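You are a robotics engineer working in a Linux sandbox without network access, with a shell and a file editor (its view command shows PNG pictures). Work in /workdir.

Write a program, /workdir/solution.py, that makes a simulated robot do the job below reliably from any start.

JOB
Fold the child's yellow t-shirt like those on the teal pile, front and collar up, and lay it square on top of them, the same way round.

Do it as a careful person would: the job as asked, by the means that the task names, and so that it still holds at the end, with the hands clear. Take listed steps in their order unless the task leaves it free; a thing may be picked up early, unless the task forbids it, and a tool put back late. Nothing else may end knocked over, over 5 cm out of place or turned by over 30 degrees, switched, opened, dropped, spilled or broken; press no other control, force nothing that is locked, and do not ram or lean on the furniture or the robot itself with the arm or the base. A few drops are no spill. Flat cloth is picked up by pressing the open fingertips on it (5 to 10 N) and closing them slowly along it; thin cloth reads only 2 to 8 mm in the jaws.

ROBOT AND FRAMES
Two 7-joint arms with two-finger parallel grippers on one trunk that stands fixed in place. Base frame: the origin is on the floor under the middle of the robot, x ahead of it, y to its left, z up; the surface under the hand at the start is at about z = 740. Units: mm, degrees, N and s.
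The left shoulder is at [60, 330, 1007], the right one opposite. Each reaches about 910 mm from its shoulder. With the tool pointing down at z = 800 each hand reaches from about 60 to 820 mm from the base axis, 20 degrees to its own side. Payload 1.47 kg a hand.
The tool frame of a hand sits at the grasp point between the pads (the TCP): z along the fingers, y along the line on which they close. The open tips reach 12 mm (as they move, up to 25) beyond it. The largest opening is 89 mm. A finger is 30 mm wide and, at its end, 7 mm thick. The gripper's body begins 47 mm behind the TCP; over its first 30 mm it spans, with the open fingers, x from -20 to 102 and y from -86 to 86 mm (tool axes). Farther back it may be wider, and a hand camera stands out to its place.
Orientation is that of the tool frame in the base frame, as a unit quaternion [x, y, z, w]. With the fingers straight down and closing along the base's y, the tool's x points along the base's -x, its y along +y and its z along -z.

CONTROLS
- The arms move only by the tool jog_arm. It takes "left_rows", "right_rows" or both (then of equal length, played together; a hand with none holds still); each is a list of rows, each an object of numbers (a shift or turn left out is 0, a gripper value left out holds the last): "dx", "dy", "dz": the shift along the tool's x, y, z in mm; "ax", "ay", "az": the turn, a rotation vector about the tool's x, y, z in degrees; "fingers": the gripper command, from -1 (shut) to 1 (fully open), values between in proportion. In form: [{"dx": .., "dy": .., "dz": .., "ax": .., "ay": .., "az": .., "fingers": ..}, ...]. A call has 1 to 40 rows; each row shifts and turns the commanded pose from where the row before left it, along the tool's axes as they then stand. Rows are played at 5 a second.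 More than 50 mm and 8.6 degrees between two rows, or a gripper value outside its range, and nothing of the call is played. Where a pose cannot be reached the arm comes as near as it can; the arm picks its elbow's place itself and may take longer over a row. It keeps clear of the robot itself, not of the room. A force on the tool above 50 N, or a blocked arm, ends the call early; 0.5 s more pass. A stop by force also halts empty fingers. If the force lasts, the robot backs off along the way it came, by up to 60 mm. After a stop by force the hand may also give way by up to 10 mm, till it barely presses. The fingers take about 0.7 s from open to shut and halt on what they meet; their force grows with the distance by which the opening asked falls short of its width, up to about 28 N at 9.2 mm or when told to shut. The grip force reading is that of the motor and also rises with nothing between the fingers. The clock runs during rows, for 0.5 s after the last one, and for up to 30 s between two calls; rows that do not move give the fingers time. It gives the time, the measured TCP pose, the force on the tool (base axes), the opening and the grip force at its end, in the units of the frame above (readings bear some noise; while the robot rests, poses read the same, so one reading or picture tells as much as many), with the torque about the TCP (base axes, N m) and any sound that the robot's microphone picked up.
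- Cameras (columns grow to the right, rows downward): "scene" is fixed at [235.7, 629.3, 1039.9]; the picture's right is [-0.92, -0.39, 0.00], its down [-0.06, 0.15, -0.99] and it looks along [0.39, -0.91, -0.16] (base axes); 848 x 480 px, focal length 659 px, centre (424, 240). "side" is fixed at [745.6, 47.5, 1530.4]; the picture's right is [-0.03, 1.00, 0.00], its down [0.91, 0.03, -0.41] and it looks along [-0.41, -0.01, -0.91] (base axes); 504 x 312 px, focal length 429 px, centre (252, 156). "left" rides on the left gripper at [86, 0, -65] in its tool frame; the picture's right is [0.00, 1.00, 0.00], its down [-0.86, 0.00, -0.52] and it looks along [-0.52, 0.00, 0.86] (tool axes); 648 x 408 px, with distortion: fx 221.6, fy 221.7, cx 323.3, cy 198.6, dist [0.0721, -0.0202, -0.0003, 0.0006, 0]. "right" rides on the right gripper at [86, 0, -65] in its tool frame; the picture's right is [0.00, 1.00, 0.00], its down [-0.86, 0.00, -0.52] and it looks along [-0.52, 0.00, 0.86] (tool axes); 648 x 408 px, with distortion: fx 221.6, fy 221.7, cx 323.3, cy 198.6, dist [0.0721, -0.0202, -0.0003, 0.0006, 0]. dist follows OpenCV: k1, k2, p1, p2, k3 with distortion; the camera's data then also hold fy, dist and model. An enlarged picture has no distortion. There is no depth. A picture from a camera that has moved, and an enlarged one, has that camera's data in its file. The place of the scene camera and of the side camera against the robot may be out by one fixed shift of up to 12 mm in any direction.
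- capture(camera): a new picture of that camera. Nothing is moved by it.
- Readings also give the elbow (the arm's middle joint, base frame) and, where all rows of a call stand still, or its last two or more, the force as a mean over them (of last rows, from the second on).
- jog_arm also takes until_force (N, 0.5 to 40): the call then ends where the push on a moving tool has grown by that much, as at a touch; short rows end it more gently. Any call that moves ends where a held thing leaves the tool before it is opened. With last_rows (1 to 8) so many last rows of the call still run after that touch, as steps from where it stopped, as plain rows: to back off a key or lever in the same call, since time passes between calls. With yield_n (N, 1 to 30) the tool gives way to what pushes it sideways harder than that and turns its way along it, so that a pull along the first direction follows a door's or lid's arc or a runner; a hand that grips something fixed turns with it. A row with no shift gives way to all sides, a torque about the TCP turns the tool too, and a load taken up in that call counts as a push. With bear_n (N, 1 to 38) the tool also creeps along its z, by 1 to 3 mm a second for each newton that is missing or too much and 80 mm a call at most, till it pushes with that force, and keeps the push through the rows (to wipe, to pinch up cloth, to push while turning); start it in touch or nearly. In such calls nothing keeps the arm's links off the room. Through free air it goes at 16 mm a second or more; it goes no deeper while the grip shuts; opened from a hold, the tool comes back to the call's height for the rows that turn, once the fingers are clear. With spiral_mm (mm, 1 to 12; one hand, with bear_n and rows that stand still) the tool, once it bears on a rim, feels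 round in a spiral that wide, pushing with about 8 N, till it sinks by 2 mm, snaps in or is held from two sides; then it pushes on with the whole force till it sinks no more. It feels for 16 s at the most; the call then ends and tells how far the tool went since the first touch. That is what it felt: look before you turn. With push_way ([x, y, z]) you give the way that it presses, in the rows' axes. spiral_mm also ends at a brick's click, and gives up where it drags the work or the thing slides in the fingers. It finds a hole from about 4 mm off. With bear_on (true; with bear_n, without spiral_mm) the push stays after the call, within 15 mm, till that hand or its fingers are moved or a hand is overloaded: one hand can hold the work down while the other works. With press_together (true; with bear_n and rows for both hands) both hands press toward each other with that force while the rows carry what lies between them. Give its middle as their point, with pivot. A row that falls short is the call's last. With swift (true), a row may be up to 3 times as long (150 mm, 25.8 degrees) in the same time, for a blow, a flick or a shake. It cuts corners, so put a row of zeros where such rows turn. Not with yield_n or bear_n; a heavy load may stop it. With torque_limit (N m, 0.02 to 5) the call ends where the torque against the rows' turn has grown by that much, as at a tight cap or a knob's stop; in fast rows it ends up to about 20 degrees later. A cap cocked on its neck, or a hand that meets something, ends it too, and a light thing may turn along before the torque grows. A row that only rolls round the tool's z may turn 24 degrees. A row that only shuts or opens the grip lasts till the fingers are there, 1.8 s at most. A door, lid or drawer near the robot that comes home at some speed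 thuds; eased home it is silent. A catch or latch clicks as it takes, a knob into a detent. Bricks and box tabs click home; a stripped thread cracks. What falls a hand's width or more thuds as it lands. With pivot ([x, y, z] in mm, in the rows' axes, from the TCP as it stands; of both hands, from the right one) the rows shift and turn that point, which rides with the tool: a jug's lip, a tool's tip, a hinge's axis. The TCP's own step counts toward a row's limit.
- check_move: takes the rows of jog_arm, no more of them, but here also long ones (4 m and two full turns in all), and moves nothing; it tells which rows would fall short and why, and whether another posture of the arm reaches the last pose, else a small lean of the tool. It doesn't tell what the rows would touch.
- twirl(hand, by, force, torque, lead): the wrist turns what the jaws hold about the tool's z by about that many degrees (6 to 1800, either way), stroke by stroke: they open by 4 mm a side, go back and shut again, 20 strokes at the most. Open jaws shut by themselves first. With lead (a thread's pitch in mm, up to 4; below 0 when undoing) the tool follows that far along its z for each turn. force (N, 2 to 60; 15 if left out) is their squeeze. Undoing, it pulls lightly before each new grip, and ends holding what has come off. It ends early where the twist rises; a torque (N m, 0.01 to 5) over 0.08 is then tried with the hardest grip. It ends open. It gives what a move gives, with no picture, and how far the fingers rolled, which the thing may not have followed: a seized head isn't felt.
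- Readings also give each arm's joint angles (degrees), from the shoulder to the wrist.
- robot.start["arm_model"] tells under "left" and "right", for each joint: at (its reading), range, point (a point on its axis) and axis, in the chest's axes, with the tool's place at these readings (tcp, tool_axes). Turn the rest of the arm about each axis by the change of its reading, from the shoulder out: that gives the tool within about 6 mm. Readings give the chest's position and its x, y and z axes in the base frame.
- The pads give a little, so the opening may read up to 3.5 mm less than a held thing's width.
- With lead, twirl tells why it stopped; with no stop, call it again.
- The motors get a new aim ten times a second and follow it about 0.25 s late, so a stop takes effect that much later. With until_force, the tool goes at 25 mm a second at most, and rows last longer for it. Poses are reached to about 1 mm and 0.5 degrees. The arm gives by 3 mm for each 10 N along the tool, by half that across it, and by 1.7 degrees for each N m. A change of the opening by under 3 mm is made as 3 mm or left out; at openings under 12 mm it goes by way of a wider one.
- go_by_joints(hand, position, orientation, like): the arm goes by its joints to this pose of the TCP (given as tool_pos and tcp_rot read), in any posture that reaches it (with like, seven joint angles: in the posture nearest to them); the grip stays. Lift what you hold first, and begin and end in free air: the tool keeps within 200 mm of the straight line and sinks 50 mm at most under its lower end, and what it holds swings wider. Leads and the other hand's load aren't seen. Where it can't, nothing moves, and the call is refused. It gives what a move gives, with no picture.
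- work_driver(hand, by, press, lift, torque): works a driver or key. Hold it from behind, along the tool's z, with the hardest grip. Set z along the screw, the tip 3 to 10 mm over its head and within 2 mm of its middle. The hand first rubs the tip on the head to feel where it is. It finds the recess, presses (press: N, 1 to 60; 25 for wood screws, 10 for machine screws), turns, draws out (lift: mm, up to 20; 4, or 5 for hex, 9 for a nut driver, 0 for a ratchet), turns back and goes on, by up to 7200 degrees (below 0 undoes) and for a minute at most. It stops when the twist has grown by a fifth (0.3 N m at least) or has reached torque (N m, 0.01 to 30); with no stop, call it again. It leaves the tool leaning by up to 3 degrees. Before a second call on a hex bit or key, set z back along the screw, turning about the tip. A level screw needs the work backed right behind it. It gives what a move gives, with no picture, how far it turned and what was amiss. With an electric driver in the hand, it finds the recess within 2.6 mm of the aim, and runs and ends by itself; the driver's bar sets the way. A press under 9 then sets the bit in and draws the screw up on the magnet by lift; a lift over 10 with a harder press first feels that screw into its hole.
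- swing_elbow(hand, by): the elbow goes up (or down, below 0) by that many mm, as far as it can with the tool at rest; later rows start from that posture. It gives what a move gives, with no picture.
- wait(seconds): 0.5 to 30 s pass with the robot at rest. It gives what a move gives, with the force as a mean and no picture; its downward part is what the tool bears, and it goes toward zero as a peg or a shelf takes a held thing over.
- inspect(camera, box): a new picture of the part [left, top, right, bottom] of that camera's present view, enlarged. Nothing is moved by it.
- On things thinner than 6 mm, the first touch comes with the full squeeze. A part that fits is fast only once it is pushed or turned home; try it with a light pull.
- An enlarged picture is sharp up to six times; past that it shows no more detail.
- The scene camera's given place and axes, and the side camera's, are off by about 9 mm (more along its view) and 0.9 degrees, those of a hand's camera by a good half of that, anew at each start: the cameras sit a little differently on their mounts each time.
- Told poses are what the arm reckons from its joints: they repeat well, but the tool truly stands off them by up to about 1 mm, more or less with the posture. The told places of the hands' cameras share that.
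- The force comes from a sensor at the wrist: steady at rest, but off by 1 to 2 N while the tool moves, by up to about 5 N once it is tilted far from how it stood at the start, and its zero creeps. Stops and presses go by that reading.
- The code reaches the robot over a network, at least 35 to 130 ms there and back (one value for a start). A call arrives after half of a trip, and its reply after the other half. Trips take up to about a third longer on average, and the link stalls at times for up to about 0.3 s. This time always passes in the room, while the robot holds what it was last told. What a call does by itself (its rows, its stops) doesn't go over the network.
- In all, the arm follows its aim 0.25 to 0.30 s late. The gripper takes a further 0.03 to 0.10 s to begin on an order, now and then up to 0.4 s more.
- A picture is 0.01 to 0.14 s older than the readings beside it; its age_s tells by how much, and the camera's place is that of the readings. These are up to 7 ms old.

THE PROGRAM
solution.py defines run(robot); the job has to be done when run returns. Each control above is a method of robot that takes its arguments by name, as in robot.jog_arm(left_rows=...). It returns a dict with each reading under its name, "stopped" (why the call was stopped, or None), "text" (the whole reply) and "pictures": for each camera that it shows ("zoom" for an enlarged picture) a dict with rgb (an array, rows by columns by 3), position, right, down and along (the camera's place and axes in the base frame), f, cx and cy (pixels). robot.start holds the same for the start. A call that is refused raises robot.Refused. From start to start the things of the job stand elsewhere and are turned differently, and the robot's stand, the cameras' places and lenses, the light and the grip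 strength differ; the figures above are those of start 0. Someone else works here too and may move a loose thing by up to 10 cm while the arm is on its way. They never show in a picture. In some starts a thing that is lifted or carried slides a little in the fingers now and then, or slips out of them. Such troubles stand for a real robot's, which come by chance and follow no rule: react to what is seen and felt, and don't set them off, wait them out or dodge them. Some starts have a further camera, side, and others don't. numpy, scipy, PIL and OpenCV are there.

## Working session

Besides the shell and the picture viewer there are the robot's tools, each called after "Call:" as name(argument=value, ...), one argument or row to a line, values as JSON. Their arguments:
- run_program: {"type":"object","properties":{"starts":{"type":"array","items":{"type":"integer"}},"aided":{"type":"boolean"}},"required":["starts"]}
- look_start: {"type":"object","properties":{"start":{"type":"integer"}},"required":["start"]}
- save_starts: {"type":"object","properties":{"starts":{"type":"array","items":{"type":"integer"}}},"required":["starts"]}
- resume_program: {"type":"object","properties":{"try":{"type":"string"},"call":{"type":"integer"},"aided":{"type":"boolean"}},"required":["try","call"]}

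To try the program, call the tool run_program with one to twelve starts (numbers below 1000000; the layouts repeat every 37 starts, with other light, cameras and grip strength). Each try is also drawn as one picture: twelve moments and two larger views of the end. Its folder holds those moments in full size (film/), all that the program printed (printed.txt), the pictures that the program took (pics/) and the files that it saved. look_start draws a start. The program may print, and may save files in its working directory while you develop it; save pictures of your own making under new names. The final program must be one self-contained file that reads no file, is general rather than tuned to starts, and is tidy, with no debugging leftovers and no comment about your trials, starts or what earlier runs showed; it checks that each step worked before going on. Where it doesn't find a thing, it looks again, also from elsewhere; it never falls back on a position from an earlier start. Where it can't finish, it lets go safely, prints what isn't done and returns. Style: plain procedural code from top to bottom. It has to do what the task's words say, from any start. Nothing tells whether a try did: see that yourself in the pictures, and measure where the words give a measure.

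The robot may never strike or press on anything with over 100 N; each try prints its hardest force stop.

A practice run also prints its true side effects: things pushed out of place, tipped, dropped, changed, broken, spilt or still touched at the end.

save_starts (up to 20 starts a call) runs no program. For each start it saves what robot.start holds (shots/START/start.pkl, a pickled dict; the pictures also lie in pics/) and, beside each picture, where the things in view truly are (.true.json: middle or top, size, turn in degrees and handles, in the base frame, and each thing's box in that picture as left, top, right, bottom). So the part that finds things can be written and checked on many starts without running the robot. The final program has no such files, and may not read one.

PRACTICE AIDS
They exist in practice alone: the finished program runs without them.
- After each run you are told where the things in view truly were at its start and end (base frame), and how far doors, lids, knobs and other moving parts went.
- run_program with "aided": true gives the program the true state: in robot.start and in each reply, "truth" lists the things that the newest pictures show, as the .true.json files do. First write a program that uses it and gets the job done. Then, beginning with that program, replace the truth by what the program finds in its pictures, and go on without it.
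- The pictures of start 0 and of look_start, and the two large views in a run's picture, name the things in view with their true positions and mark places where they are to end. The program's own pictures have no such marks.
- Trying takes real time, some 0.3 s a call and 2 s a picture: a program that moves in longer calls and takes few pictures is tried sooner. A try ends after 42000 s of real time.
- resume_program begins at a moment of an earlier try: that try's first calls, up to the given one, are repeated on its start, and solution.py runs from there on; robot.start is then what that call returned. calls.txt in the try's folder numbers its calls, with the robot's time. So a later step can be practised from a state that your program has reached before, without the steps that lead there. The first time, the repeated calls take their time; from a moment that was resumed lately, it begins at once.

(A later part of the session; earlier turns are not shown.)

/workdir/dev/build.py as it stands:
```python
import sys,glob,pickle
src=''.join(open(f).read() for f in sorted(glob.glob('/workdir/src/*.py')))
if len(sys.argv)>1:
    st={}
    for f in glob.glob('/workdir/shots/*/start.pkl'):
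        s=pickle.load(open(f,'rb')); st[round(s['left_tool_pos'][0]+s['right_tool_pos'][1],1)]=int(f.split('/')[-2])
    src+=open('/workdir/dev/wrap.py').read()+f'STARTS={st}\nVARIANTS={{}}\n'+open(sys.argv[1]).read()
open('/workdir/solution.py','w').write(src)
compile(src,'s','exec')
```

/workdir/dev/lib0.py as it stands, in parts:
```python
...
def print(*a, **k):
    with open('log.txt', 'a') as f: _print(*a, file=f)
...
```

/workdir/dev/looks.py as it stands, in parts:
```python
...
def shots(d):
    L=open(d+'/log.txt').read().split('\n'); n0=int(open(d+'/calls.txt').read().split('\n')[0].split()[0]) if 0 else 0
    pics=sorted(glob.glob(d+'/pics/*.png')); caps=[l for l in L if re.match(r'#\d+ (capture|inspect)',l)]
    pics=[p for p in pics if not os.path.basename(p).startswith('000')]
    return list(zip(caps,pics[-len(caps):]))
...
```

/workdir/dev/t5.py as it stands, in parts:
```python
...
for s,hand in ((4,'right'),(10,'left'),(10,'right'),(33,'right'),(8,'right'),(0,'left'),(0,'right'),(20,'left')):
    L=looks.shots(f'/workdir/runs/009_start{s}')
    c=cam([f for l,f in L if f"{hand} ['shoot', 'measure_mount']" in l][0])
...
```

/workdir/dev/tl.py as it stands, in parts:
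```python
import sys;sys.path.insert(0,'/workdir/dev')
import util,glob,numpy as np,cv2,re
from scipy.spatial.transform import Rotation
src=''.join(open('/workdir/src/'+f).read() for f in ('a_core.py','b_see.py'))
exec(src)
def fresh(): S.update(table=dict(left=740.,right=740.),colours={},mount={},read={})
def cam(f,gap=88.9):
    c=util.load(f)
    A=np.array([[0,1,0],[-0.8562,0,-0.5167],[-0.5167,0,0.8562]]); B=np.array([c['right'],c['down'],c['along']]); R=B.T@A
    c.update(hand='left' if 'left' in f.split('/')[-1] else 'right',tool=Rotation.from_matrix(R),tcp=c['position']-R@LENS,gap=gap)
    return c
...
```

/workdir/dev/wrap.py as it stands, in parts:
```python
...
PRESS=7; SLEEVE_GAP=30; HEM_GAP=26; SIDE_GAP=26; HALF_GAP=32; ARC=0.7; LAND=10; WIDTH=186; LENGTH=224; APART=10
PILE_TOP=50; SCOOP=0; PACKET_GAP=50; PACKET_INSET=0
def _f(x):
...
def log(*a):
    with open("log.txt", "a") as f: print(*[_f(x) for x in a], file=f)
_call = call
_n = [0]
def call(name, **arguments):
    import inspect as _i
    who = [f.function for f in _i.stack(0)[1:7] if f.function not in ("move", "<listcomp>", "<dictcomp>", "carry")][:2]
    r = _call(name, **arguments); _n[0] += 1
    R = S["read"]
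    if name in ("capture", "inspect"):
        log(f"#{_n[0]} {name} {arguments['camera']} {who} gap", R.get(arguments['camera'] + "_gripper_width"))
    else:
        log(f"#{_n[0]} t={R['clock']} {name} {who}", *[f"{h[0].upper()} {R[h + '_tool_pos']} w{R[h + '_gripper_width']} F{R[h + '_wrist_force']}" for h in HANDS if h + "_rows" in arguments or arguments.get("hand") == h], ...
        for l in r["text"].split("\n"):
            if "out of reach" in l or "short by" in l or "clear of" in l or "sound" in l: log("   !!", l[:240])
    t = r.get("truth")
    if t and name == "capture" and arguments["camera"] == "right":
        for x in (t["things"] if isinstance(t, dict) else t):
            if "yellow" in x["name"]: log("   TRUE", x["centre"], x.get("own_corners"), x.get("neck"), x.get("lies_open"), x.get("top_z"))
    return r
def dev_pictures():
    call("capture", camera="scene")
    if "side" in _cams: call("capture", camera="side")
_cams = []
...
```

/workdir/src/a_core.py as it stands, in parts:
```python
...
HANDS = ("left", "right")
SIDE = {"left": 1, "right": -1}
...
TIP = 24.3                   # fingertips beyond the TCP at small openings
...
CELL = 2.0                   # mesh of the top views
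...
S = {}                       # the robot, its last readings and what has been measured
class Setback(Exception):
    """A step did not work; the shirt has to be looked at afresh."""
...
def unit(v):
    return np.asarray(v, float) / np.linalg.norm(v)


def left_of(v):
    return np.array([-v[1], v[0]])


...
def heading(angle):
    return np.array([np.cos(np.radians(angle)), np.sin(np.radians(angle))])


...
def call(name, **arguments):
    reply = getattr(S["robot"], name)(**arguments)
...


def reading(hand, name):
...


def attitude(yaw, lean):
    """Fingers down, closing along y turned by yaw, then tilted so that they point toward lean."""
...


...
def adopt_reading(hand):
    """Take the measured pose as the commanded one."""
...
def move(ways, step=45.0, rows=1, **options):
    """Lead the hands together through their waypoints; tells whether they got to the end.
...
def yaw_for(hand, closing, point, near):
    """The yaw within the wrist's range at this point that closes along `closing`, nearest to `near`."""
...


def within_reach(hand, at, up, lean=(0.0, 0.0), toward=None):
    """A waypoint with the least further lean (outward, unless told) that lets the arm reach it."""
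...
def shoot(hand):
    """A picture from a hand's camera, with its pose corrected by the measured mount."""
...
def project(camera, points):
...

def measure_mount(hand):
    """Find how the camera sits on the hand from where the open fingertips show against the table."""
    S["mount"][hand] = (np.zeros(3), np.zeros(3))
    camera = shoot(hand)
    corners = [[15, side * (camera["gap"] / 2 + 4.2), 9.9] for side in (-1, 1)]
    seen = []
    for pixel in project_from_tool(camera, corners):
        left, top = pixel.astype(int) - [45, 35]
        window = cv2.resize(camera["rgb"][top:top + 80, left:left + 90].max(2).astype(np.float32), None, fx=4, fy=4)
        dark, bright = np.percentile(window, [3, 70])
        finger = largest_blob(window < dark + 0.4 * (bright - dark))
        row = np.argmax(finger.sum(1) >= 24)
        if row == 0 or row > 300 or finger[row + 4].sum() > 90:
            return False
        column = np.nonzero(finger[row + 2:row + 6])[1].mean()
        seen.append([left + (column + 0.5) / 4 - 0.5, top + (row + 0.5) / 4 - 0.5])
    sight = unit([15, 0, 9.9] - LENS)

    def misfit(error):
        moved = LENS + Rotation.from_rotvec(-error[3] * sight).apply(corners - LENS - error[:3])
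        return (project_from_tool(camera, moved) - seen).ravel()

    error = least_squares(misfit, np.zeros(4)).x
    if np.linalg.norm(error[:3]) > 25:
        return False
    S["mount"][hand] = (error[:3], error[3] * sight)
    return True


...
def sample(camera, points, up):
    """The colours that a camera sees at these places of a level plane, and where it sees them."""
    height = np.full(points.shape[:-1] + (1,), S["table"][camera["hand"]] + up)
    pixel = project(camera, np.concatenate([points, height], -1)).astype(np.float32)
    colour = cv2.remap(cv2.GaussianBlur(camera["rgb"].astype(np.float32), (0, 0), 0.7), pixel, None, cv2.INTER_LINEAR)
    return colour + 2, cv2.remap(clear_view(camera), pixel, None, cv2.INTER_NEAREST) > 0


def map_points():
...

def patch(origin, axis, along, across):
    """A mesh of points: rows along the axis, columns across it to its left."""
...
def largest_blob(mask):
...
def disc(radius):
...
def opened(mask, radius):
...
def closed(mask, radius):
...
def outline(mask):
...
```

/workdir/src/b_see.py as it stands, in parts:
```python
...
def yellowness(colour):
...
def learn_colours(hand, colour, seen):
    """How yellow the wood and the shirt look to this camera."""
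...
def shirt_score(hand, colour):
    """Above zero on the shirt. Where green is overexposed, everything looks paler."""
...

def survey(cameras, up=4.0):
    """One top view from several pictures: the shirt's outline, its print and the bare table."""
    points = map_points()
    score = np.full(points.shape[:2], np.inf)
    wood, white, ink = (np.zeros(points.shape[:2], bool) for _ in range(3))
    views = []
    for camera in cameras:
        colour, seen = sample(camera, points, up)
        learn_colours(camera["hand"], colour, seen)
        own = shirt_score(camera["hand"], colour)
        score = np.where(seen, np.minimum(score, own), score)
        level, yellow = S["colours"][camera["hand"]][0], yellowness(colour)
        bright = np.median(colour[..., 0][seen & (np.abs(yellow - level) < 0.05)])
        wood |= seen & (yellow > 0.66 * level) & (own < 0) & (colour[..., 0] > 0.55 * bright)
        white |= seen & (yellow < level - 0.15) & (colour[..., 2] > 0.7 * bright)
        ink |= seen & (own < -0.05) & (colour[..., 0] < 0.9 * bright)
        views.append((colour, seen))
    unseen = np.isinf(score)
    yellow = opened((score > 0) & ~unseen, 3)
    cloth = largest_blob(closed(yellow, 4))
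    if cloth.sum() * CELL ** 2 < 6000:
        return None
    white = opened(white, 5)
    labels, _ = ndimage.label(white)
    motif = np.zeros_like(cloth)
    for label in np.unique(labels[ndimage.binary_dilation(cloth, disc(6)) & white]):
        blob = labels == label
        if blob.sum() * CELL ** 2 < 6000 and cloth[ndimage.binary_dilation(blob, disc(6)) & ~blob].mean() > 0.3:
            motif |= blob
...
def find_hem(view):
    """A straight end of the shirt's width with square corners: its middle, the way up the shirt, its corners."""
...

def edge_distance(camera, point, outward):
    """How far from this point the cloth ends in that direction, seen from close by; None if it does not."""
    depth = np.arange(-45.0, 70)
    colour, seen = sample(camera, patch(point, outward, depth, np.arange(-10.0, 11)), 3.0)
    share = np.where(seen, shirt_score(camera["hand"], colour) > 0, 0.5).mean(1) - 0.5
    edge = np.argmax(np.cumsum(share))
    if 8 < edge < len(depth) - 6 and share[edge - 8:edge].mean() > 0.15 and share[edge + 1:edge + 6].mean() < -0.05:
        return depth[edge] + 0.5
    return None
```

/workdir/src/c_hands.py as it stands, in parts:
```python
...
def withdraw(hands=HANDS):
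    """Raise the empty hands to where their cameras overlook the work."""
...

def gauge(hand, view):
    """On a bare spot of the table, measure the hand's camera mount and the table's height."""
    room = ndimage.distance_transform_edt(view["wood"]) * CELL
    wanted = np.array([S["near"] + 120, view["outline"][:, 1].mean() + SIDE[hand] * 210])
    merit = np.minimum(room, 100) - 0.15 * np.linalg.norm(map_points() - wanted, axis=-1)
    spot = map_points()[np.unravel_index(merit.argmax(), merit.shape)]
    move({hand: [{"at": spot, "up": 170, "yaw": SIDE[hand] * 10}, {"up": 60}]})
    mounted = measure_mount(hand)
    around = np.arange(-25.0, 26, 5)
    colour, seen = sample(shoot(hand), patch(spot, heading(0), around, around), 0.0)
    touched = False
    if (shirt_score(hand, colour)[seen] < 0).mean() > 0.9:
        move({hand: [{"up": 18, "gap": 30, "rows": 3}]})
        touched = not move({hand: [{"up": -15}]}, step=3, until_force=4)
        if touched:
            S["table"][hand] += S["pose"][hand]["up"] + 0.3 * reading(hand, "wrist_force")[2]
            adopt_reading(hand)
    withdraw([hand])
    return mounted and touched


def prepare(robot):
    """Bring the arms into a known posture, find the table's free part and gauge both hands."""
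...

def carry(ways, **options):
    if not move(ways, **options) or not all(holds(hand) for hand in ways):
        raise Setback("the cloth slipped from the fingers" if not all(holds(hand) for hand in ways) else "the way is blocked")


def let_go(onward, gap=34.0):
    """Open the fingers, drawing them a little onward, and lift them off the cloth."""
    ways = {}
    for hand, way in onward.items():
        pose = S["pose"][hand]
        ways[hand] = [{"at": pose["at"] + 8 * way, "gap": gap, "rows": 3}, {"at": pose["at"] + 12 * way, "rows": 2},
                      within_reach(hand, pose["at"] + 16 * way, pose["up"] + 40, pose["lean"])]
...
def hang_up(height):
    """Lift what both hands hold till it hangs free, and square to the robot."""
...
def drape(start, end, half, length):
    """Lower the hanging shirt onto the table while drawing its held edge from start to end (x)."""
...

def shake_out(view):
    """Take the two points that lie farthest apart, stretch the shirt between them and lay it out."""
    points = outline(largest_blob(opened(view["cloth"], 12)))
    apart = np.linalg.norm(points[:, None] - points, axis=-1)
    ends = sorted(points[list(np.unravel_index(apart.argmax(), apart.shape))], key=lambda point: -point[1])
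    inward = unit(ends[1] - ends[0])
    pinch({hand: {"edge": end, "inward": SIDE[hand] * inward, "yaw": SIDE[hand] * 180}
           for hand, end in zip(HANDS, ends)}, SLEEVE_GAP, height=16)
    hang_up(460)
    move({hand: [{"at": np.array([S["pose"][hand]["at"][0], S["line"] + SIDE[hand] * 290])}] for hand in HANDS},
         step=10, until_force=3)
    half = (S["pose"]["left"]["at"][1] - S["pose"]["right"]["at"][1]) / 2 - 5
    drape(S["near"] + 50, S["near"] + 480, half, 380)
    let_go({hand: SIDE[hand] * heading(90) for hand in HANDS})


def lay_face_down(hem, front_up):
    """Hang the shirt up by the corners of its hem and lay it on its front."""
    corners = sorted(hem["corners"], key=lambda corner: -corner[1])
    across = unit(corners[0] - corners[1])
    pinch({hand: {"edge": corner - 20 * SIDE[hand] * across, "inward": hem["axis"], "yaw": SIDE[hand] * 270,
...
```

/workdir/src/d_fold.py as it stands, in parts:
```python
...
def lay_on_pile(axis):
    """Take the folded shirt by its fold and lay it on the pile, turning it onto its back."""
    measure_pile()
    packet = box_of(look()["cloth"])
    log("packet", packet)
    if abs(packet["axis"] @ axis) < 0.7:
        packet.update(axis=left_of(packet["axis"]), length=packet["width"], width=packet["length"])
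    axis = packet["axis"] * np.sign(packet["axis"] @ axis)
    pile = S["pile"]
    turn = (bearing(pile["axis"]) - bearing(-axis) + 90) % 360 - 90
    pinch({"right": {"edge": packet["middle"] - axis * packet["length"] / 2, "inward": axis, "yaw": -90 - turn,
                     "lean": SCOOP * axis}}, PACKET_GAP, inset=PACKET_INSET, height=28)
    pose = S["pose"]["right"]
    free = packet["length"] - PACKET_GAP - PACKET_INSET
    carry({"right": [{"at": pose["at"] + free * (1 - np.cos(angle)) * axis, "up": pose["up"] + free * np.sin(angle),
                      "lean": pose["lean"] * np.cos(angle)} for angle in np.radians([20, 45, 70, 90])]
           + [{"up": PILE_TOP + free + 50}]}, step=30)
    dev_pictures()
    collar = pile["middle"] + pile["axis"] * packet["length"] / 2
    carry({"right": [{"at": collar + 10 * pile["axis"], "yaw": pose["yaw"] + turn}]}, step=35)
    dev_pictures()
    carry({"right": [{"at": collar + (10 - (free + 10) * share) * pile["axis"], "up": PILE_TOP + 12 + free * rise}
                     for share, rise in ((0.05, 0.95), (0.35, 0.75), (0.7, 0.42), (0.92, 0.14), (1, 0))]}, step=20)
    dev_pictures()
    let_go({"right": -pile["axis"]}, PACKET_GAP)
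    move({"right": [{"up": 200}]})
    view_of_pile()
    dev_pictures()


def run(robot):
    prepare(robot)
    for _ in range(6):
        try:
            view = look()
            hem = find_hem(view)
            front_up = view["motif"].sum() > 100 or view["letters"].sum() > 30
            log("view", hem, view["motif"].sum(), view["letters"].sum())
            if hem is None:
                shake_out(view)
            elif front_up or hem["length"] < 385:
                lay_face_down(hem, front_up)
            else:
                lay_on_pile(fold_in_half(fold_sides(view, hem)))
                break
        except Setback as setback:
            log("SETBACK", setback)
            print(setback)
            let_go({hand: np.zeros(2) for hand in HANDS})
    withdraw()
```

View /workdir/view/a.png

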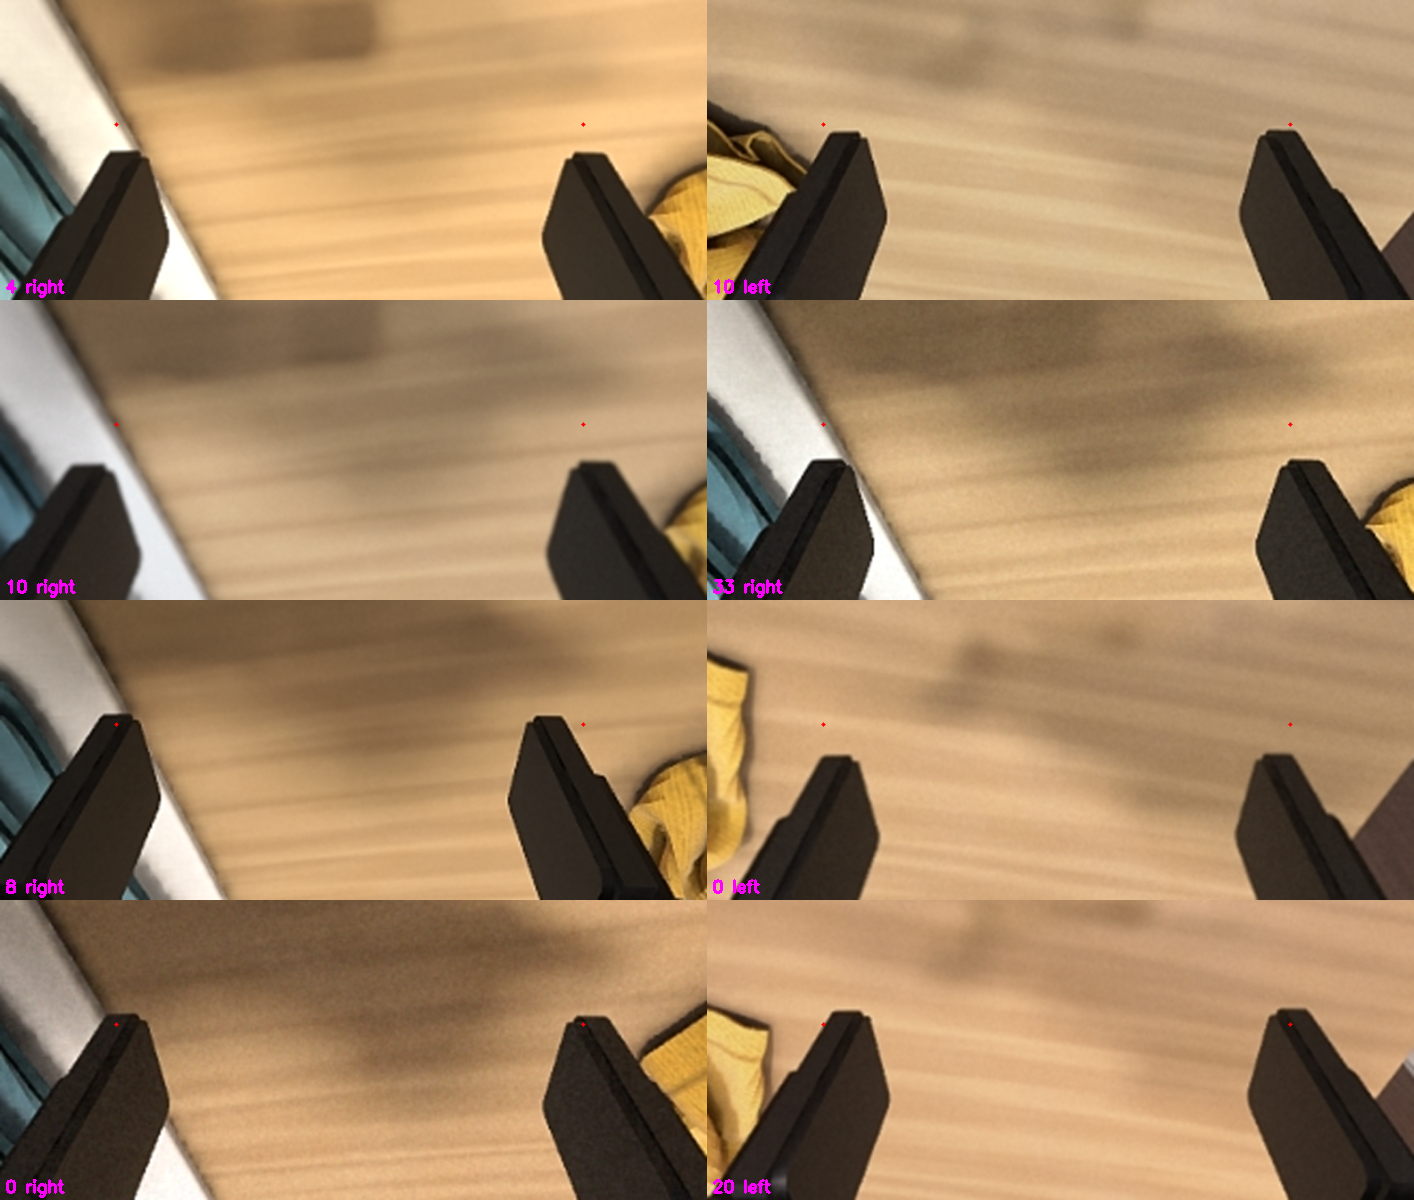

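```bash
cd /workdir; cat > dev/ed.py <<'E'
import re
def sub(f,a,b,n=1):
    p='/workdir/src/'+f if '/' not in f else f; s=open(p).read()
    assert s.count(a)>=1,(f,a)
    assert n!=1 or s.count(a)==1,('many',a)
    open(p,'w').write(s.replace(a,b))
def fn(f,name,new):
    p='/workdir/src/'+f; s=open(p).read()
    m=re.search(r'^def '+name+r'\(.*?(?=^\S|\Z)',s[s.index('def '+name+'('):].replace('def '+name+'(','def '+name+'(',1),re.S|re.M) 
    a=s.index('def '+name+'('); b=a+4
    m=re.search(r'^(def |class |# ---)',s[b:],re.M)
    b=b+m.start() if m else len(s)
    new=new.strip('\n')
    open(p,'w').write(s[:a]+(new+('\n\n\n' if m else '\n') if new else '')+s[b:])
E
python - <<'E'
import sys;sys.path.insert(0,'dev')
from ed import *
sub('a_core.py','''        left, top = pixel.astype(int) - [45, 35]
        window = cv2.resize(camera["rgb"][top:top + 80, left:left + 90].max(2).astype(np.float32), None, fx=4, fy=4)
        dark, bright = np.percentile(window, [3, 70])
        finger = largest_blob(window < dark + 0.4 * (bright - dark))
        row = np.argmax(finger.sum(1) >= 24)
        if row == 0 or row > 300 or finger[row + 4].sum() > 90:
            return False
''','''        left, top = pixel.astype(int) - [34, 28]
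        window = cv2.resize(camera["rgb"][top:top + 68, left:left + 68].max(2).astype(np.float32), None, fx=4, fy=4)
        dark, bright = np.percentile(window, [3, 60])
        finger = largest_blob(opened(window < dark + 0.35 * (bright - dark), 14))
        row = np.argmax(finger.sum(1) >= 24)
        if row == 0 or row > 240 or finger[row + 4].sum() > 90:
            return False
''')
sub('a_core.py','if np.linalg.norm(error[:3]) > 25:','if np.linalg.norm(error[:3]) > 22 or abs(error[3]) > 0.035:')
sub('a_core.py','''    height = np.full(points.shape[:-1] + (1,), S["table"][camera["hand"]] + up)
    pixel = project(camera, np.concatenate([points, height], -1)).astype(np.float32)
''','''    height = np.broadcast_to(S["table"][camera["hand"]] + up, points.shape[:-1])
    pixel = project(camera, np.dstack([points, height])).astype(np.float32)
''')
sub('a_core.py','"""The colours that a camera sees at these places of a level plane, and where it sees them."""','"""The colours that a camera sees at these places and heights, and which of them it sees."""')
fn('b_see.py','survey','''
def survey(cameras, up=4.0):
    """One top view from several pictures: the shirt's outline and the bare table."""
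    points = map_points()
    score, wood = np.full(points.shape[:2], np.inf), np.zeros(points.shape[:2], bool)
    for camera in cameras:
        colour, seen = sample(camera, points, up)
        learn_colours(camera["hand"], colour, seen)
        own = shirt_score(camera["hand"], colour)
        score = np.where(seen, np.minimum(score, own), score)
        level, yellow = S["colours"][camera["hand"]][0], yellowness(colour)
        bright = np.median(colour[..., 0][seen & (np.abs(yellow - level) < 0.05)])
        wood |= seen & (yellow > 0.66 * level) & (own < 0) & (colour[..., 0] > 0.55 * bright)
    unseen = np.isinf(score)
    cloth = largest_blob(closed(opened((score > 0) & ~unseen, 3), 4))
    if cloth.sum() * CELL ** 2 < 6000:
        return None
    cloth = ndimage.binary_fill_holes(closed(cloth, 8))
    return {"cloth": cloth, "outline": outline(cloth), "wood": opened(wood & ~cloth, 4), "cameras": cameras,
            "cut off": (ndimage.binary_dilation(cloth, disc(4)) & unseen).sum() > 12}
''')
fn('b_see.py','edge_distance','''
def edge_distance(camera, point, outward):
    """How far from this point the cloth ends in that direction, seen from close by; None if it does not."""
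    depth = np.arange(-40.0, 85)
    colour, seen = sample(camera, patch(point, outward, depth, np.arange(-10.0, 11)), 3.0)
    visible = seen.sum(1) > 5
    if visible.mean() < 0.5:
        return None
    line = np.interp(depth, depth[visible], (yellowness(colour) * seen).sum(1)[visible] / seen.sum(1)[visible])
    inside = np.array([line[i - 7:i].mean() for i in range(7, len(line) - 14)])
    outside = np.array([(line[i:i + 7].mean() + line[i + 7:i + 14].max()) / 2 for i in range(7, len(line) - 14)])
    step = np.where(inside > max(inside.max() - 0.18, S["colours"][camera["hand"]][0] + 0.08), inside - outside, 0)
    return depth[7 + step.argmax()] - 0.5 if step.max() > 0.09 else None


def lettering(colour, seen):
    """How strongly a line of print shows across this patch of cloth: as a narrow band that is less yellow."""
    yellow = cv2.blur(np.where(seen, yellowness(colour), 0), (41, 5))
    dip = np.minimum(yellow[:-30], yellow[30:]) - yellow[15:-15]
    return np.where(yellow[15:-15] > 0.15, dip, 0).max()


def shows_front(view, hem):
    """Whether the print lies up."""
    chest = patch(hem["middle"], hem["axis"], np.arange(165.0, 265), np.arange(-60.0, 61))
    strength = [lettering(*sample(camera, chest, 5.0)) for camera in view["cameras"]]
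    log("lettering", strength)
    return max(strength) > 0.05
''')
fn('c_hands.py','gauge','''
def gauge(hand, view):
    """On a bare spot of the table, measure the hand's camera mount and the table's height."""
    room = ndimage.distance_transform_edt(view["wood"]) * CELL
    wanted = np.array([S["near"] + 120, view["outline"][:, 1].mean() + SIDE[hand] * 210])
    merit = np.minimum(room, 100) - 0.15 * np.linalg.norm(map_points() - wanted, axis=-1)
    spot = map_points()[np.unravel_index(merit.argmax(), merit.shape)]
    move({hand: [{"at": spot, "up": 170, "yaw": SIDE[hand] * 10}, {"up": 110}]})
    colour, seen = sample(shoot(hand), patch(spot, heading(10), np.arange(-25.0, 26), np.arange(-60.0, 61)), 0.0)
    mounted = touched = False
    if (shirt_score(hand, colour)[seen] < 0).mean() > 0.9:
        move({hand: [{"up": 18}]})
        mounted = measure_mount(hand)
        move({hand: [{"up": 14, "gap": 30, "rows": 3}]})
        touched = not move({hand: [{"up": -15}]}, step=3, until_force=4)
    if touched:
        S["table"][hand] += S["pose"][hand]["up"] + 0.3 * reading(hand, "wrist_force")[2]
        adopt_reading(hand)
    log("gauge", hand, mounted, touched, S["mount"][hand], S["table"][hand])
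    withdraw([hand])
    return mounted and touched
''')
fn('c_hands.py','pinch','''
def pinch(grips, gap, inset=3.0, height=10.0, gather=True):
    """Pinch up the cloth's edge.

    A grip gives a point on the edge, the way inward, the wished yaw and perhaps a lean and a
    further edge to keep a distance from. Each place is checked from close by before it is taken.
    With `gather` the inner finger stands still, so that the cloth is not drawn outward.
    """
    ways, places, hover = {}, {}, height + 55
    for hand, grip in grips.items():
        place = places[hand] = grip["edge"] + (gap / 2 + inset) * grip["inward"]
        yaw, lean = yaw_for(hand, grip["inward"], place, grip["yaw"]), grip.get("lean", np.zeros(2))
        crosses = len(grips) > 1 and SIDE[hand] * place[1] < -60
        before = (np.array([place[0], 0.0]), hover + 10) if crosses else (place, 150)
        ways[hand] = [{"yaw": yaw - np.clip(yaw - S["pose"][hand]["yaw"], -40, 40), "lean": np.zeros(2)},
                      dict(within_reach(hand, *before, lean), yaw=yaw, gap=gap), within_reach(hand, place, hover, lean)]
    if not move(ways):
        raise Setback("the edge is out of reach")
    for hand, grip in grips.items():
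        camera = shoot(hand)
        for outward, wanted in [(-grip["inward"], gap / 2 + inset)] + grip.get("beside", []):
            distance = edge_distance(camera, places[hand], outward)
            log("snap", hand, distance, wanted)
            if distance is None or abs(distance - wanted) > 25:
                raise Setback("the edge is not where it was seen")
            places[hand] = places[hand] + (distance - wanted) * outward
        lean = grip.get("lean", np.zeros(2))
        dip = (gap / 2 + 7) * np.sin(np.radians(abs(lean @ grip["inward"])))
        low = within_reach(hand, places[hand], height + dip, lean, left_of(grip["inward"]))
        ways[hand] = [dict(low, up=low["up"] + 10), low]
    if not move(ways):
        raise Setback("something is in the way of the fingers")
    for hand, grip in grips.items():
        shut = {"at": places[hand] + gather * gap / 2 * grip["inward"], "gap": 0, "rows": 6}
        slope = np.tan(np.radians(grip.get("lean", np.zeros(2)) @ grip["inward"]))
        shut["up"] = S["pose"][hand]["up"] - gap / 2 * np.sin(np.arctan(slope))
        ways[hand] = [{"rows": 5 + int(height / 4)}, shut, {"rows": 2}]
    move(ways, bear_n=PRESS, **({"push_way": attitude(S["pose"]["right"]["yaw"], S["pose"]["right"]["lean"]).inv().apply([0, 0, -1]).tolist()} if len(grips) == 1 and SCOOP else {}))
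    if min(reading(hand, "gripper_width") for hand in grips) < 1.0:
        raise Setback("the fingers closed on nothing")
''')
fn('c_hands.py','carry','''
def carry(ways, **options):
    """Move with cloth in the hands, which has to stay there."""
    arrived = move(ways, **options)
    stopped = S["read"]["stopped"] or ""
    if "held thing" in stopped or min(reading(hand, "gripper_width") for hand in ways) < 0.1:
        raise Setback("the cloth slipped from the fingers")
    if not arrived and not (stopped and "until_force" in options):
        raise Setback("the way is blocked")
    return arrived
''')
fn('a_core.py','holds','')
fn('c_hands.py','shake_out','''
def shake_out(view):
    """Take the two points that lie farthest apart, stretch the shirt between them and lay it out."""
    points = outline(largest_blob(opened(view["cloth"], 12)))
    apart = np.linalg.norm(points[:, None] - points, axis=-1)
    ends = sorted(points[list(np.unravel_index(apart.argmax(), apart.shape))], key=lambda point: -point[1])
    inward = unit(ends[1] - ends[0])
    pinch({hand: {"edge": end, "inward": SIDE[hand] * inward, "yaw": SIDE[hand] * 90}
           for hand, end in zip(HANDS, ends)}, SLEEVE_GAP, inset=SLEEVE_INSET, height=16, gather=False)
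    hang_up(460)
    carry({hand: [{"at": np.array([S["pose"][hand]["at"][0], S["line"] + SIDE[hand] * 270])}] for hand in HANDS},
          step=10, until_force=2.5)
    half = (S["pose"]["left"]["at"][1] - S["pose"]["right"]["at"][1]) / 2 - 5
    [shoot(hand) for hand in HANDS]
    if TOWARD:
        drape(S["near"] + 470, S["near"] + 80, half, 360)
    else:
        drape(S["near"] + 50, S["near"] + 450, half, 360)
    let_go({hand: SIDE[hand] * heading(90) for hand in HANDS})
''')
sub('d_fold.py','''            front_up = view["motif"].sum() > 100 or view["letters"].sum() > 30
            log("view", hem, view["motif"].sum(), view["letters"].sum())
''','''            front_up = hem is not None and shows_front(view, hem)
            log("view", hem and {k: hem[k] for k in ("middle", "axis", "width", "length", "misfit")}, front_up)
''')
sub('d_fold.py','''    carry({"right": [{"at": pose["at"] + free * (1 - np.cos(angle)) * axis, "up": pose["up"] + free * np.sin(angle),
                      "lean": pose["lean"] * np.cos(angle)} for angle in np.radians([20, 45, 70, 90])]
           + [{"up": PILE_TOP + free + 50}]}, step=30)
''','''    dev_pictures()
    carry({"right": [within_reach("right", pose["at"] + free * share * axis, pose["up"] + free * rise, pose["lean"] * (1 - rise))
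                     for share, rise in ((0.06, 0.34), (0.25, 0.7), (0.5, 1))]
           + [within_reach("right", pose["at"] + free * 0.5 * axis, PILE_TOP + free + 50)]}, step=30)
''')
sub('d_fold.py','''    carry({"right": [{"at": collar + 10 * pile["axis"], "yaw": pose["yaw"] + turn}]}, step=35)''','''    carry({"right": [dict(within_reach("right", collar + 10 * pile["axis"], PILE_TOP + free + 50), yaw=pose["yaw"] + turn)]}, step=35)''')
sub('d_fold.py','''    free = packet["length"] - PACKET_GAP - PACKET_INSET
''','''    free = packet["length"] + FREE
''')
sub('d_fold.py','''    carry({"right": [{"at": collar + (10 - (free + 10) * share) * pile["axis"], "up": PILE_TOP + 12 + free * rise}
''','''    carry({"right": [within_reach("right", collar + (10 - (free + 10) * share) * pile["axis"], PILE_TOP + 14 + free * rise)
''')
sub('d_fold.py','''    dev_pictures()
    let_go({"right": -pile["axis"]}, PACKET_GAP)''','''    dev_pictures()
    let_go({"right": -pile["axis"]}, 40)''')
sub('/workdir/dev/wrap.py','''    call("capture", camera="scene")
    if "side" in _cams: call("capture", camera="side")''','''    for c in ("scene", "left", "right"): call("capture", camera=c)''')
sub('/workdir/dev/wrap.py','PILE_TOP=50;','SLEEVE_INSET=-8; TOWARD=False; FREE=-10; PILE_TOP=50;')
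E
sed -i 's/^src=.*/src="".join(open("\/workdir\/src\/"+f).read() for f in ("a_core.py","b_see.py"))\ndef log(*a): pass/' dev/tl.py
cat > dev/t3.py <<'E'
import sys;sys.path.insert(0,'/workdir/dev')
from tl import *
import tl,looks
np.set_printoptions(precision=2,suppress=True,linewidth=200)
tl.log=lambda *a: print(np.round(a[1],3),end=' ')
for s in (0,1,4,6,8,9,16,20,25):
    fresh(); print('\n',s,end=': ')
    L=looks.shots(f'/workdir/runs/009_start{s}'); last=None
    for (l,f),(l2,f2) in zip(L,L[1:]):
        if "left ['shoot', 'look']" in l:
            v=survey([cam(f),cam(f2)]); h=find_hem(v)
            if h and (last is None or np.linalg.norm(h['middle']-last)>8): print(l.split()[0],int(h['length']),end=' '); shows_front(v,h); last=h['middle']
        if 'measure_mount' in l:
            c=cam(f); tl.shoot=lambda h:c; r=measure_mount(c['hand']); 
            if s in (4,8): print(r,S['mount'][c['hand']],end=' ')
    print('\n   snaps',end=' ')
    for l,f in [(l,f) for l,f in L if "'pinch'" in l][:12]:
        c=cam(f,float(l.split()[-1])); tip=c['tcp']+c['tool'].apply([0,0,TIP]); ax=unit(c['tool'].apply([0,1,0])[:2])
        print([edge_distance(c,tip[:2],k*ax) for k in (1,-1)].__repr__().replace('np.float64','').replace('None','-'),end='')
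E
python dev/t3.py
```

```text
 0: #41 296 [0.23 0.22] #52 417 [0.31 0.29] 
   snaps [(66.5), (8.5)][(22.5), -][(50.5), (10.5)][(24.5), (38.5)][-, (13.5)][(11.5), -][-, (13.5)][(22.5), -]
 1: #62 288 [0.2  0.21] #73 414 [0.28 0.25] 
   snaps [-, (18.5)][(6.5), -][-, (18.5)][(14.5), -][-, (19.5)][(9.5), (69.5)][-, (5.5)][(-3.5), -][-, (11.5)][(2.5), -][-, (10.5)][(12.5), -]
 4: True (array([ 0.47, -1.71,  1.93]), array([-0.,  0.,  0.])) True (array([ 5.6 , -1.47,  2.61]), array([ 0., -0., -0.])) 
   snaps [-, (32.5)][-, (31.5)][-, (31.5)][-, (30.5)][-, (30.5)][-, (32.5)][(5.5), -]
 6: #32 297 [0.02 0.02] #43 424 [0. 0.] #96 365 [0.21 0.19] 
   snaps [-, (21.5)][(16.5), (41.5)][-, (7.5)][(11.5), -][(27.5), -][(30.5), -][-, (18.5)][-, (14.5)][-, (18.5)][(20.5), -][(11.5), -][-, (21.5)]
 8: True (array([ 4.84,  0.12, -4.52]), array([ 0., -0., -0.])) True (array([ 4.11,  3.81, -6.83]), array([ 0., -0., -0.])) #32 299 [0.01 0.03] #43 418 [0. 0.] 
   snaps [-, (25.5)][(13.5), (38.5)][-, (13.5)][(11.5), -][(20.5), -][(15.5), -][-, (22.5)][-, (20.5)][-, (25.5)][(17.5), -][(8.5), -][-, (25.5)]
 9: #42 399 [0.2  0.24] #53 403 [0.01 0.  ] 
   snaps [(67.5), (14.5)][(22.5), (66.5)][-, (15.5)][(13.5), -][-, (18.5)][(14.5), -][-, (16.5)][-, (10.5)][(21.5), -][(19.5), -][(20.5), -][-, (3.5)]
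 16: #41 277 [0.01 0.03] #52 430 [0.02 0.  ] 
   snaps [-, (15.5)][(15.5), (42.5)][-, (12.5)][(15.5), -][-, (-5.5)][(-3.5), -][(14.5), -][(11.5), -][-, (24.5)][-, (13.5)][-, (16.5)][(13.5), -]
 20: #32 291 [0.2  0.17] #43 426 [0.26 0.24] 
   snaps [(68.5), (19.5)][(17.5), (59.5)][-, (12.5)][(17.5), -][-, (17.5)][-, (17.5)][-, (15.5)][-, (15.5)]
 25: #41 296 [0.18 0.16] #52 422 [0.25 0.23] #63 403 [0.01 0.01] 
   snaps [(65.5), (20.5)][(23.5), -][(46.5), (14.5)][(24.5), -][-, (15.5)][(10.5), -][-, (9.5)][(10.5), -]
```

```bash
cd /workdir; python - <<'E'
import sys;sys.path.insert(0,'dev')
from ed import *
sub('b_see.py','max(strength) > 0.05','max(strength) > 0.09')
sub('d_fold.py','free = packet["length"] + FREE','free = FREE')
sub('d_fold.py','pile["axis"] * packet["length"] / 2\n','pile["axis"] * 112\n')
sub('/workdir/dev/wrap.py','''    r = _call(name, **arguments); _n[0] += 1''','''    try:
        r = _call(name, **arguments)
    except S["robot"].Refused as e:
        log("REFUSED", name, e)
        if "push_way" not in arguments: raise
        del arguments["push_way"]; r = _call(name, **arguments)
    _n[0] += 1''')
sub('d_fold.py','for _ in range(6):','for _ in range(5):')
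sub('d_fold.py','''            print(setback)
''','')
E
cat > dev/v1.py <<'E'
def _top(g,i): return dict(PACKET_GAP=g,PACKET_INSET=i,LENGTH=224-i-g/2,FREE=211)
def _sc(g,i,l): return dict(PACKET_GAP=g,PACKET_INSET=i,SCOOP=l,FREE=224-g-i)
_T=dict(TOWARD=True); _a=dict(SLEEVE_GAP=30,SLEEVE_INSET=-8); _b=dict(SLEEVE_GAP=40,SLEEVE_INSET=-12); _c=dict(SLEEVE_GAP=30,SLEEVE_INSET=3); _d=dict(SLEEVE_GAP=26,SLEEVE_INSET=-3)
VARIANTS={0:_top(26,10)|_T|_a,1:_top(32,3)|_T|_a,2:_sc(40,-12,15)|_T|_b,9:_sc(50,-20,45)|_T|_b,20:_sc(40,-15,30)|_c,25:_top(26,25)|_d,
4:_top(26,10)|_a,6:_top(26,25)|_a,8:_sc(50,-20,30)|_b,10:_sc(40,-15,0)|_b,16:_sc(50,-20,45)|_c,33:_top(32,3)|_d}
E
python dev/build.py dev/v1.py
```

```text
(no output)
```

Call:
run_program(
  starts=[0,1,2,9,20,25,4,6,8,10,16,33],
  aided=true,
)

```text
start 0: the program ran to its end; ended at 200 s after 93 calls; force stops 0; side effects: none; picture: runs/010_start0/film.png
truly, at the start (base frame, mm): yellow t-shirt middle [474.0, 54.0, 772.0], its own corners (two of the hem, then the upper outer ends) [[395.0, 50.0, 741.0], [467.0, 59.0, 741.0], [523.0, -44.0, 741.0], [419.0, 131.0, 741.0]], the middle of its top edge [558.0, 32.0, 745.0], 20% lying open; folded teal t-shirt middle [416.0, -385.0, 779.0], turned -89.0 degrees; folded teal t-shirt middle [426.0, -380.0, 758.0], turned -91.0 degrees; linen board middle [421.0, -380.0, 744.0], turned -90.0 degrees
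truly, at the end (base frame, mm): yellow t-shirt middle [406.0, -4.0, 747.0], its own corners (two of the hem, then the upper outer ends) [[339.0, 260.0, 742.0], [548.0, 114.0, 742.0], [525.0, -169.0, 751.0], [470.0, 9.0, 741.0]], the middle of its top edge [314.0, -185.0, 742.0], 63% lying open; folded teal t-shirt middle [416.0, -385.0, 779.0], turned -89.0 degrees

start 1: the program ran to its end; ended at 213 s after 113 calls; force stops 0; side effects: none; picture: runs/010_start1/film.png
truly, at the start (base frame, mm): yellow t-shirt middle [474.0, 4.0, 772.0], its own corners (two of the hem, then the upper outer ends) [[395.0, 0.0, 741.0], [467.0, 9.0, 741.0], [523.0, -94.0, 741.0], [419.0, 81.0, 741.0]], the middle of its top edge [558.0, -18.0, 745.0], 20% lying open; folded teal t-shirt middle [410.0, -438.0, 779.0], turned -88.0 degrees; folded teal t-shirt middle [420.0, -434.0, 758.0], turned -91.0 degrees; linen board middle [415.0, -434.0, 744.0], turned -90.0 degrees
truly, at the end (base frame, mm): yellow t-shirt middle [404.0, -430.0, 809.0], its own corners (two of the hem, then the upper outer ends) [[487.0, -357.0, 791.0], [491.0, -476.0, 793.0], [529.0, -511.0, 775.0], [429.0, -389.0, 818.0]], the middle of its top edge [468.0, -480.0, 810.0], 26% lying open

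start 2: the program ran to its end; ended at 96 s after 55 calls; force stops 4, the hardest at 88 N; side effects: none; picture: runs/010_start2/film.png
truly, at the start (base frame, mm): yellow t-shirt middle [524.0, -96.0, 772.0], its own corners (two of the hem, then the upper outer ends) [[445.0, -100.0, 741.0], [517.0, -91.0, 741.0], [573.0, -194.0, 741.0], [469.0, -19.0, 741.0]], the middle of its top edge [608.0, -118.0, 745.0], 20% lying open; folded teal t-shirt middle [463.0, -541.0, 779.0], turned -88.0 degrees
truly, at the end (base frame, mm): yellow t-shirt middle [421.0, -13.0, 748.0], its own corners (two of the hem, then the upper outer ends) [[557.0, 116.0, 741.0], [600.0, -172.0, 742.0], [347.0, -235.0, 741.0], [355.0, 216.0, 741.0]], the middle of its top edge [432.0, -7.0, 746.0], 64% lying open

start 9: the program ran to its end; ended at 204 s after 113 calls; force stops 0; side effects: none; picture: runs/010_start9/film.png
truly, at the start (base frame, mm): yellow t-shirt middle [574.0, -96.0, 772.0], its own corners (two of the hem, then the upper outer ends) [[495.0, -100.0, 741.0], [567.0, -91.0, 741.0], [623.0, -194.0, 741.0], [519.0, -19.0, 741.0]], the middle of its top edge [658.0, -118.0, 745.0], 20% lying open; folded teal t-shirt middle [516.0, -534.0, 779.0], turned -89.0 degrees; folded teal t-shirt middle [526.0, -530.0, 758.0], turned -91.0 degrees; linen board middle [521.0, -530.0, 744.0], turned -90.0 degrees
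truly, at the end (base frame, mm): yellow t-shirt middle [541.0, -527.0, 804.0], its own corners (two of the hem, then the upper outer ends) [[573.0, -508.0, 801.0], [579.0, -612.0, 791.0], [640.0, -595.0, 761.0], [620.0, -430.0, 749.0]], the middle of its top edge [587.0, -559.0, 794.0], 32% lying open

start 20: the program ran to its end; ended at 202 s after 91 calls; force stops 0; side effects: none; picture: runs/010_start20/film.png
truly, at the start (base frame, mm): yellow t-shirt middle [524.0, 4.0, 772.0], its own corners (two of the hem, then the upper outer ends) [[445.0, 0.0, 741.0], [517.0, 9.0, 741.0], [573.0, -94.0, 741.0], [469.0, 81.0, 741.0]], the middle of its top edge [608.0, -18.0, 745.0], 20% lying open; folded teal t-shirt middle [466.0, -435.0, 779.0], turned -89.0 degrees; folded teal t-shirt middle [476.0, -431.0, 758.0], turned -91.0 degrees; linen board middle [471.0, -430.0, 744.0], turned -90.0 degrees
truly, at the end (base frame, mm): yellow t-shirt middle [638.0, -17.0, 746.0], its own corners (two of the hem, then the upper outer ends) [[669.0, 240.0, 742.0], [555.0, 42.0, 752.0], [740.0, -230.0, 744.0], [447.0, 73.0, 747.0]], the middle of its top edge [550.0, -166.0, 742.0], 63% lying open

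start 25: the program ran to its end; ended at 261 s after 139 calls; force stops 0; side effects: none; picture: runs/010_start25/film.png
truly, at the start (base frame, mm): yellow t-shirt middle [524.0, -46.0, 772.0], its own corners (two of the hem, then the upper outer ends) [[445.0, -50.0, 741.0], [517.0, -41.0, 741.0], [573.0, -144.0, 741.0], [469.0, 31.0, 741.0]], the middle of its top edge [608.0, -68.0, 745.0], 20% lying open; folded teal t-shirt middle [466.0, -485.0, 779.0], turned -89.0 degrees; folded teal t-shirt middle [476.0, -480.0, 758.0], turned -91.0 degrees; linen board middle [471.0, -480.0, 744.0], turned -90.0 degrees
truly, at the end (base frame, mm): yellow t-shirt middle [454.0, -475.0, 810.0], its own corners (two of the hem, then the upper outer ends) [[497.0, -434.0, 791.0], [514.0, -509.0, 791.0], [527.0, -469.0, 797.0], [414.0, -476.0, 808.0]], the middle of its top edge [571.0, -469.0, 791.0], 26% lying open

start 4: the program ran to its end; ended at 196 s after 107 calls; force stops 0; side effects: none; picture: runs/010_start4/film.png
truly, at the start (base frame, mm): yellow t-shirt middle [518.0, -164.0, 772.0], its own corners (two of the hem, then the upper outer ends) [[597.0, -159.0, 741.0], [525.0, -168.0, 741.0], [469.0, -66.0, 741.0], [573.0, -241.0, 741.0]], the middle of its top edge [434.0, -142.0, 745.0], 20% lying open; folded teal t-shirt middle [466.0, -585.0, 779.0], turned -89.0 degrees; folded teal t-shirt middle [476.0, -580.0, 758.0], turned -91.0 degrees
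truly, at the end (base frame, mm): yellow t-shirt middle [508.0, -575.0, 813.0], its own corners (two of the hem, then the upper outer ends) [[494.0, -578.0, 792.0], [511.0, -572.0, 800.0], [547.0, -622.0, 791.0], [567.0, -501.0, 792.0]], the middle of its top edge [610.0, -585.0, 759.0], 25% lying open

start 6: the program ran to its end; ended at 95 s after 55 calls; force stops 4, the hardest at 60 N; side effects: none; picture: runs/010_start6/film.png
truly, at the start (base frame, mm): yellow t-shirt middle [468.0, -114.0, 772.0], its own corners (two of the hem, then the upper outer ends) [[547.0, -109.0, 741.0], [475.0, -118.0, 741.0], [419.0, -16.0, 741.0], [523.0, -191.0, 741.0]], the middle of its top edge [384.0, -92.0, 745.0], 20% lying open; folded teal t-shirt middle [416.0, -535.0, 779.0], turned -89.0 degrees; folded teal t-shirt middle [426.0, -530.0, 758.0], turned -91.0 degrees; linen board middle [421.0, -530.0, 744.0], turned -90.0 degrees
truly, at the end (base frame, mm): yellow t-shirt middle [621.0, 8.0, 747.0], its own corners (two of the hem, then the upper outer ends) [[433.0, -140.0, 746.0], [432.0, 168.0, 742.0], [683.0, 235.0, 741.0], [700.0, -218.0, 746.0]], the middle of its top edge [621.0, 7.0, 746.0], 67% lying open

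start 8: the program ran to its end; ended at 187 s after 94 calls; force stops 1, the hardest at 56 N; side effects: none; picture: runs/010_start8/film.png
truly, at the start (base frame, mm): yellow t-shirt middle [518.0, -14.0, 772.0], its own corners (two of the hem, then the upper outer ends) [[597.0, -9.0, 741.0], [525.0, -18.0, 741.0], [469.0, 84.0, 741.0], [573.0, -91.0, 741.0]], the middle of its top edge [434.0, 8.0, 745.0], 20% lying open; folded teal t-shirt middle [466.0, -435.0, 779.0], turned -89.0 degrees; folded teal t-shirt middle [476.0, -430.0, 758.0], turned -91.0 degrees; linen board middle [471.0, -430.0, 744.0], turned -90.0 degrees
truly, at the end (base frame, mm): yellow t-shirt middle [616.0, 4.0, 746.0], its own corners (two of the hem, then the upper outer ends) [[704.0, -246.0, 742.0], [457.0, -113.0, 744.0], [518.0, 201.0, 751.0], [504.0, -29.0, 741.0]], the middle of its top edge [649.0, 182.0, 742.0], 58% lying open

start 10: the program ran to its end; ended at 157 s after 76 calls; force stops 3, the hardest at 75 N; side effects: none; picture: runs/010_start10/film.png
truly, at the start (base frame, mm): yellow t-shirt middle [518.0, -64.0, 772.0], its own corners (two of the hem, then the upper outer ends) [[597.0, -59.0, 741.0], [525.0, -68.0, 741.0], [469.0, 34.0, 741.0], [573.0, -141.0, 741.0]], the middle of its top edge [434.0, -42.0, 745.0], 20% lying open; folded teal t-shirt middle [466.0, -485.0, 779.0], turned -89.0 degrees; folded teal t-shirt middle [476.0, -480.0, 758.0], turned -91.0 degrees; linen board middle [471.0, -480.0, 744.0], turned -90.0 degrees
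truly, at the end (base frame, mm): yellow t-shirt middle [531.0, -4.0, 745.0], its own corners (two of the hem, then the upper outer ends) [[726.0, -141.0, 753.0], [703.0, 133.0, 757.0], [404.0, 220.0, 749.0], [500.0, -187.0, 751.0]], the middle of its top edge [334.0, -21.0, 742.0], 89% lying open

start 16: the program ran to its end; ended at 191 s after 107 calls; force stops 0; side effects: none; picture: runs/010_start16/film.png
truly, at the start (base frame, mm): yellow t-shirt middle [568.0, -114.0, 772.0], its own corners (two of the hem, then the upper outer ends) [[647.0, -109.0, 741.0], [575.0, -118.0, 741.0], [519.0, -16.0, 741.0], [623.0, -191.0, 741.0]], the middle of its top edge [484.0, -92.0, 745.0], 20% lying open; folded teal t-shirt middle [516.0, -534.0, 779.0], turned -89.0 degrees; folded teal t-shirt middle [526.0, -530.0, 758.0], turned -91.0 degrees; linen board middle [521.0, -530.0, 744.0], turned -90.0 degrees
truly, at the end (base frame, mm): yellow t-shirt middle [543.0, -530.0, 805.0], its own corners (two of the hem, then the upper outer ends) [[577.0, -506.0, 792.0], [590.0, -596.0, 791.0], [660.0, -586.0, 772.0], [640.0, -439.0, 753.0]], the middle of its top edge [602.0, -535.0, 791.0], 29% lying open

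start 33: the program ran to its end; ended at 199 s after 107 calls; force stops 0; side effects: none; picture: runs/010_start33/film.png
truly, at the start (base frame, mm): yellow t-shirt middle [518.0, -64.0, 772.0], its own corners (two of the hem, then the upper outer ends) [[597.0, -59.0, 741.0], [525.0, -68.0, 741.0], [469.0, 34.0, 741.0], [573.0, -141.0, 741.0]], the middle of its top edge [434.0, -42.0, 745.0], 20% lying open; folded teal t-shirt middle [466.0, -485.0, 779.0], turned -89.0 degrees; folded teal t-shirt middle [476.0, -480.0, 758.0], turned -91.0 degrees; linen board middle [471.0, -480.0, 744.0], turned -90.0 degrees
truly, at the end (base frame, mm): yellow t-shirt middle [442.0, -492.0, 810.0], its own corners (two of the hem, then the upper outer ends) [[547.0, -441.0, 798.0], [503.0, -508.0, 791.0], [460.0, -580.0, 800.0], [453.0, -450.0, 800.0]], the middle of its top edge [516.0, -494.0, 800.0], 22% lying open
```

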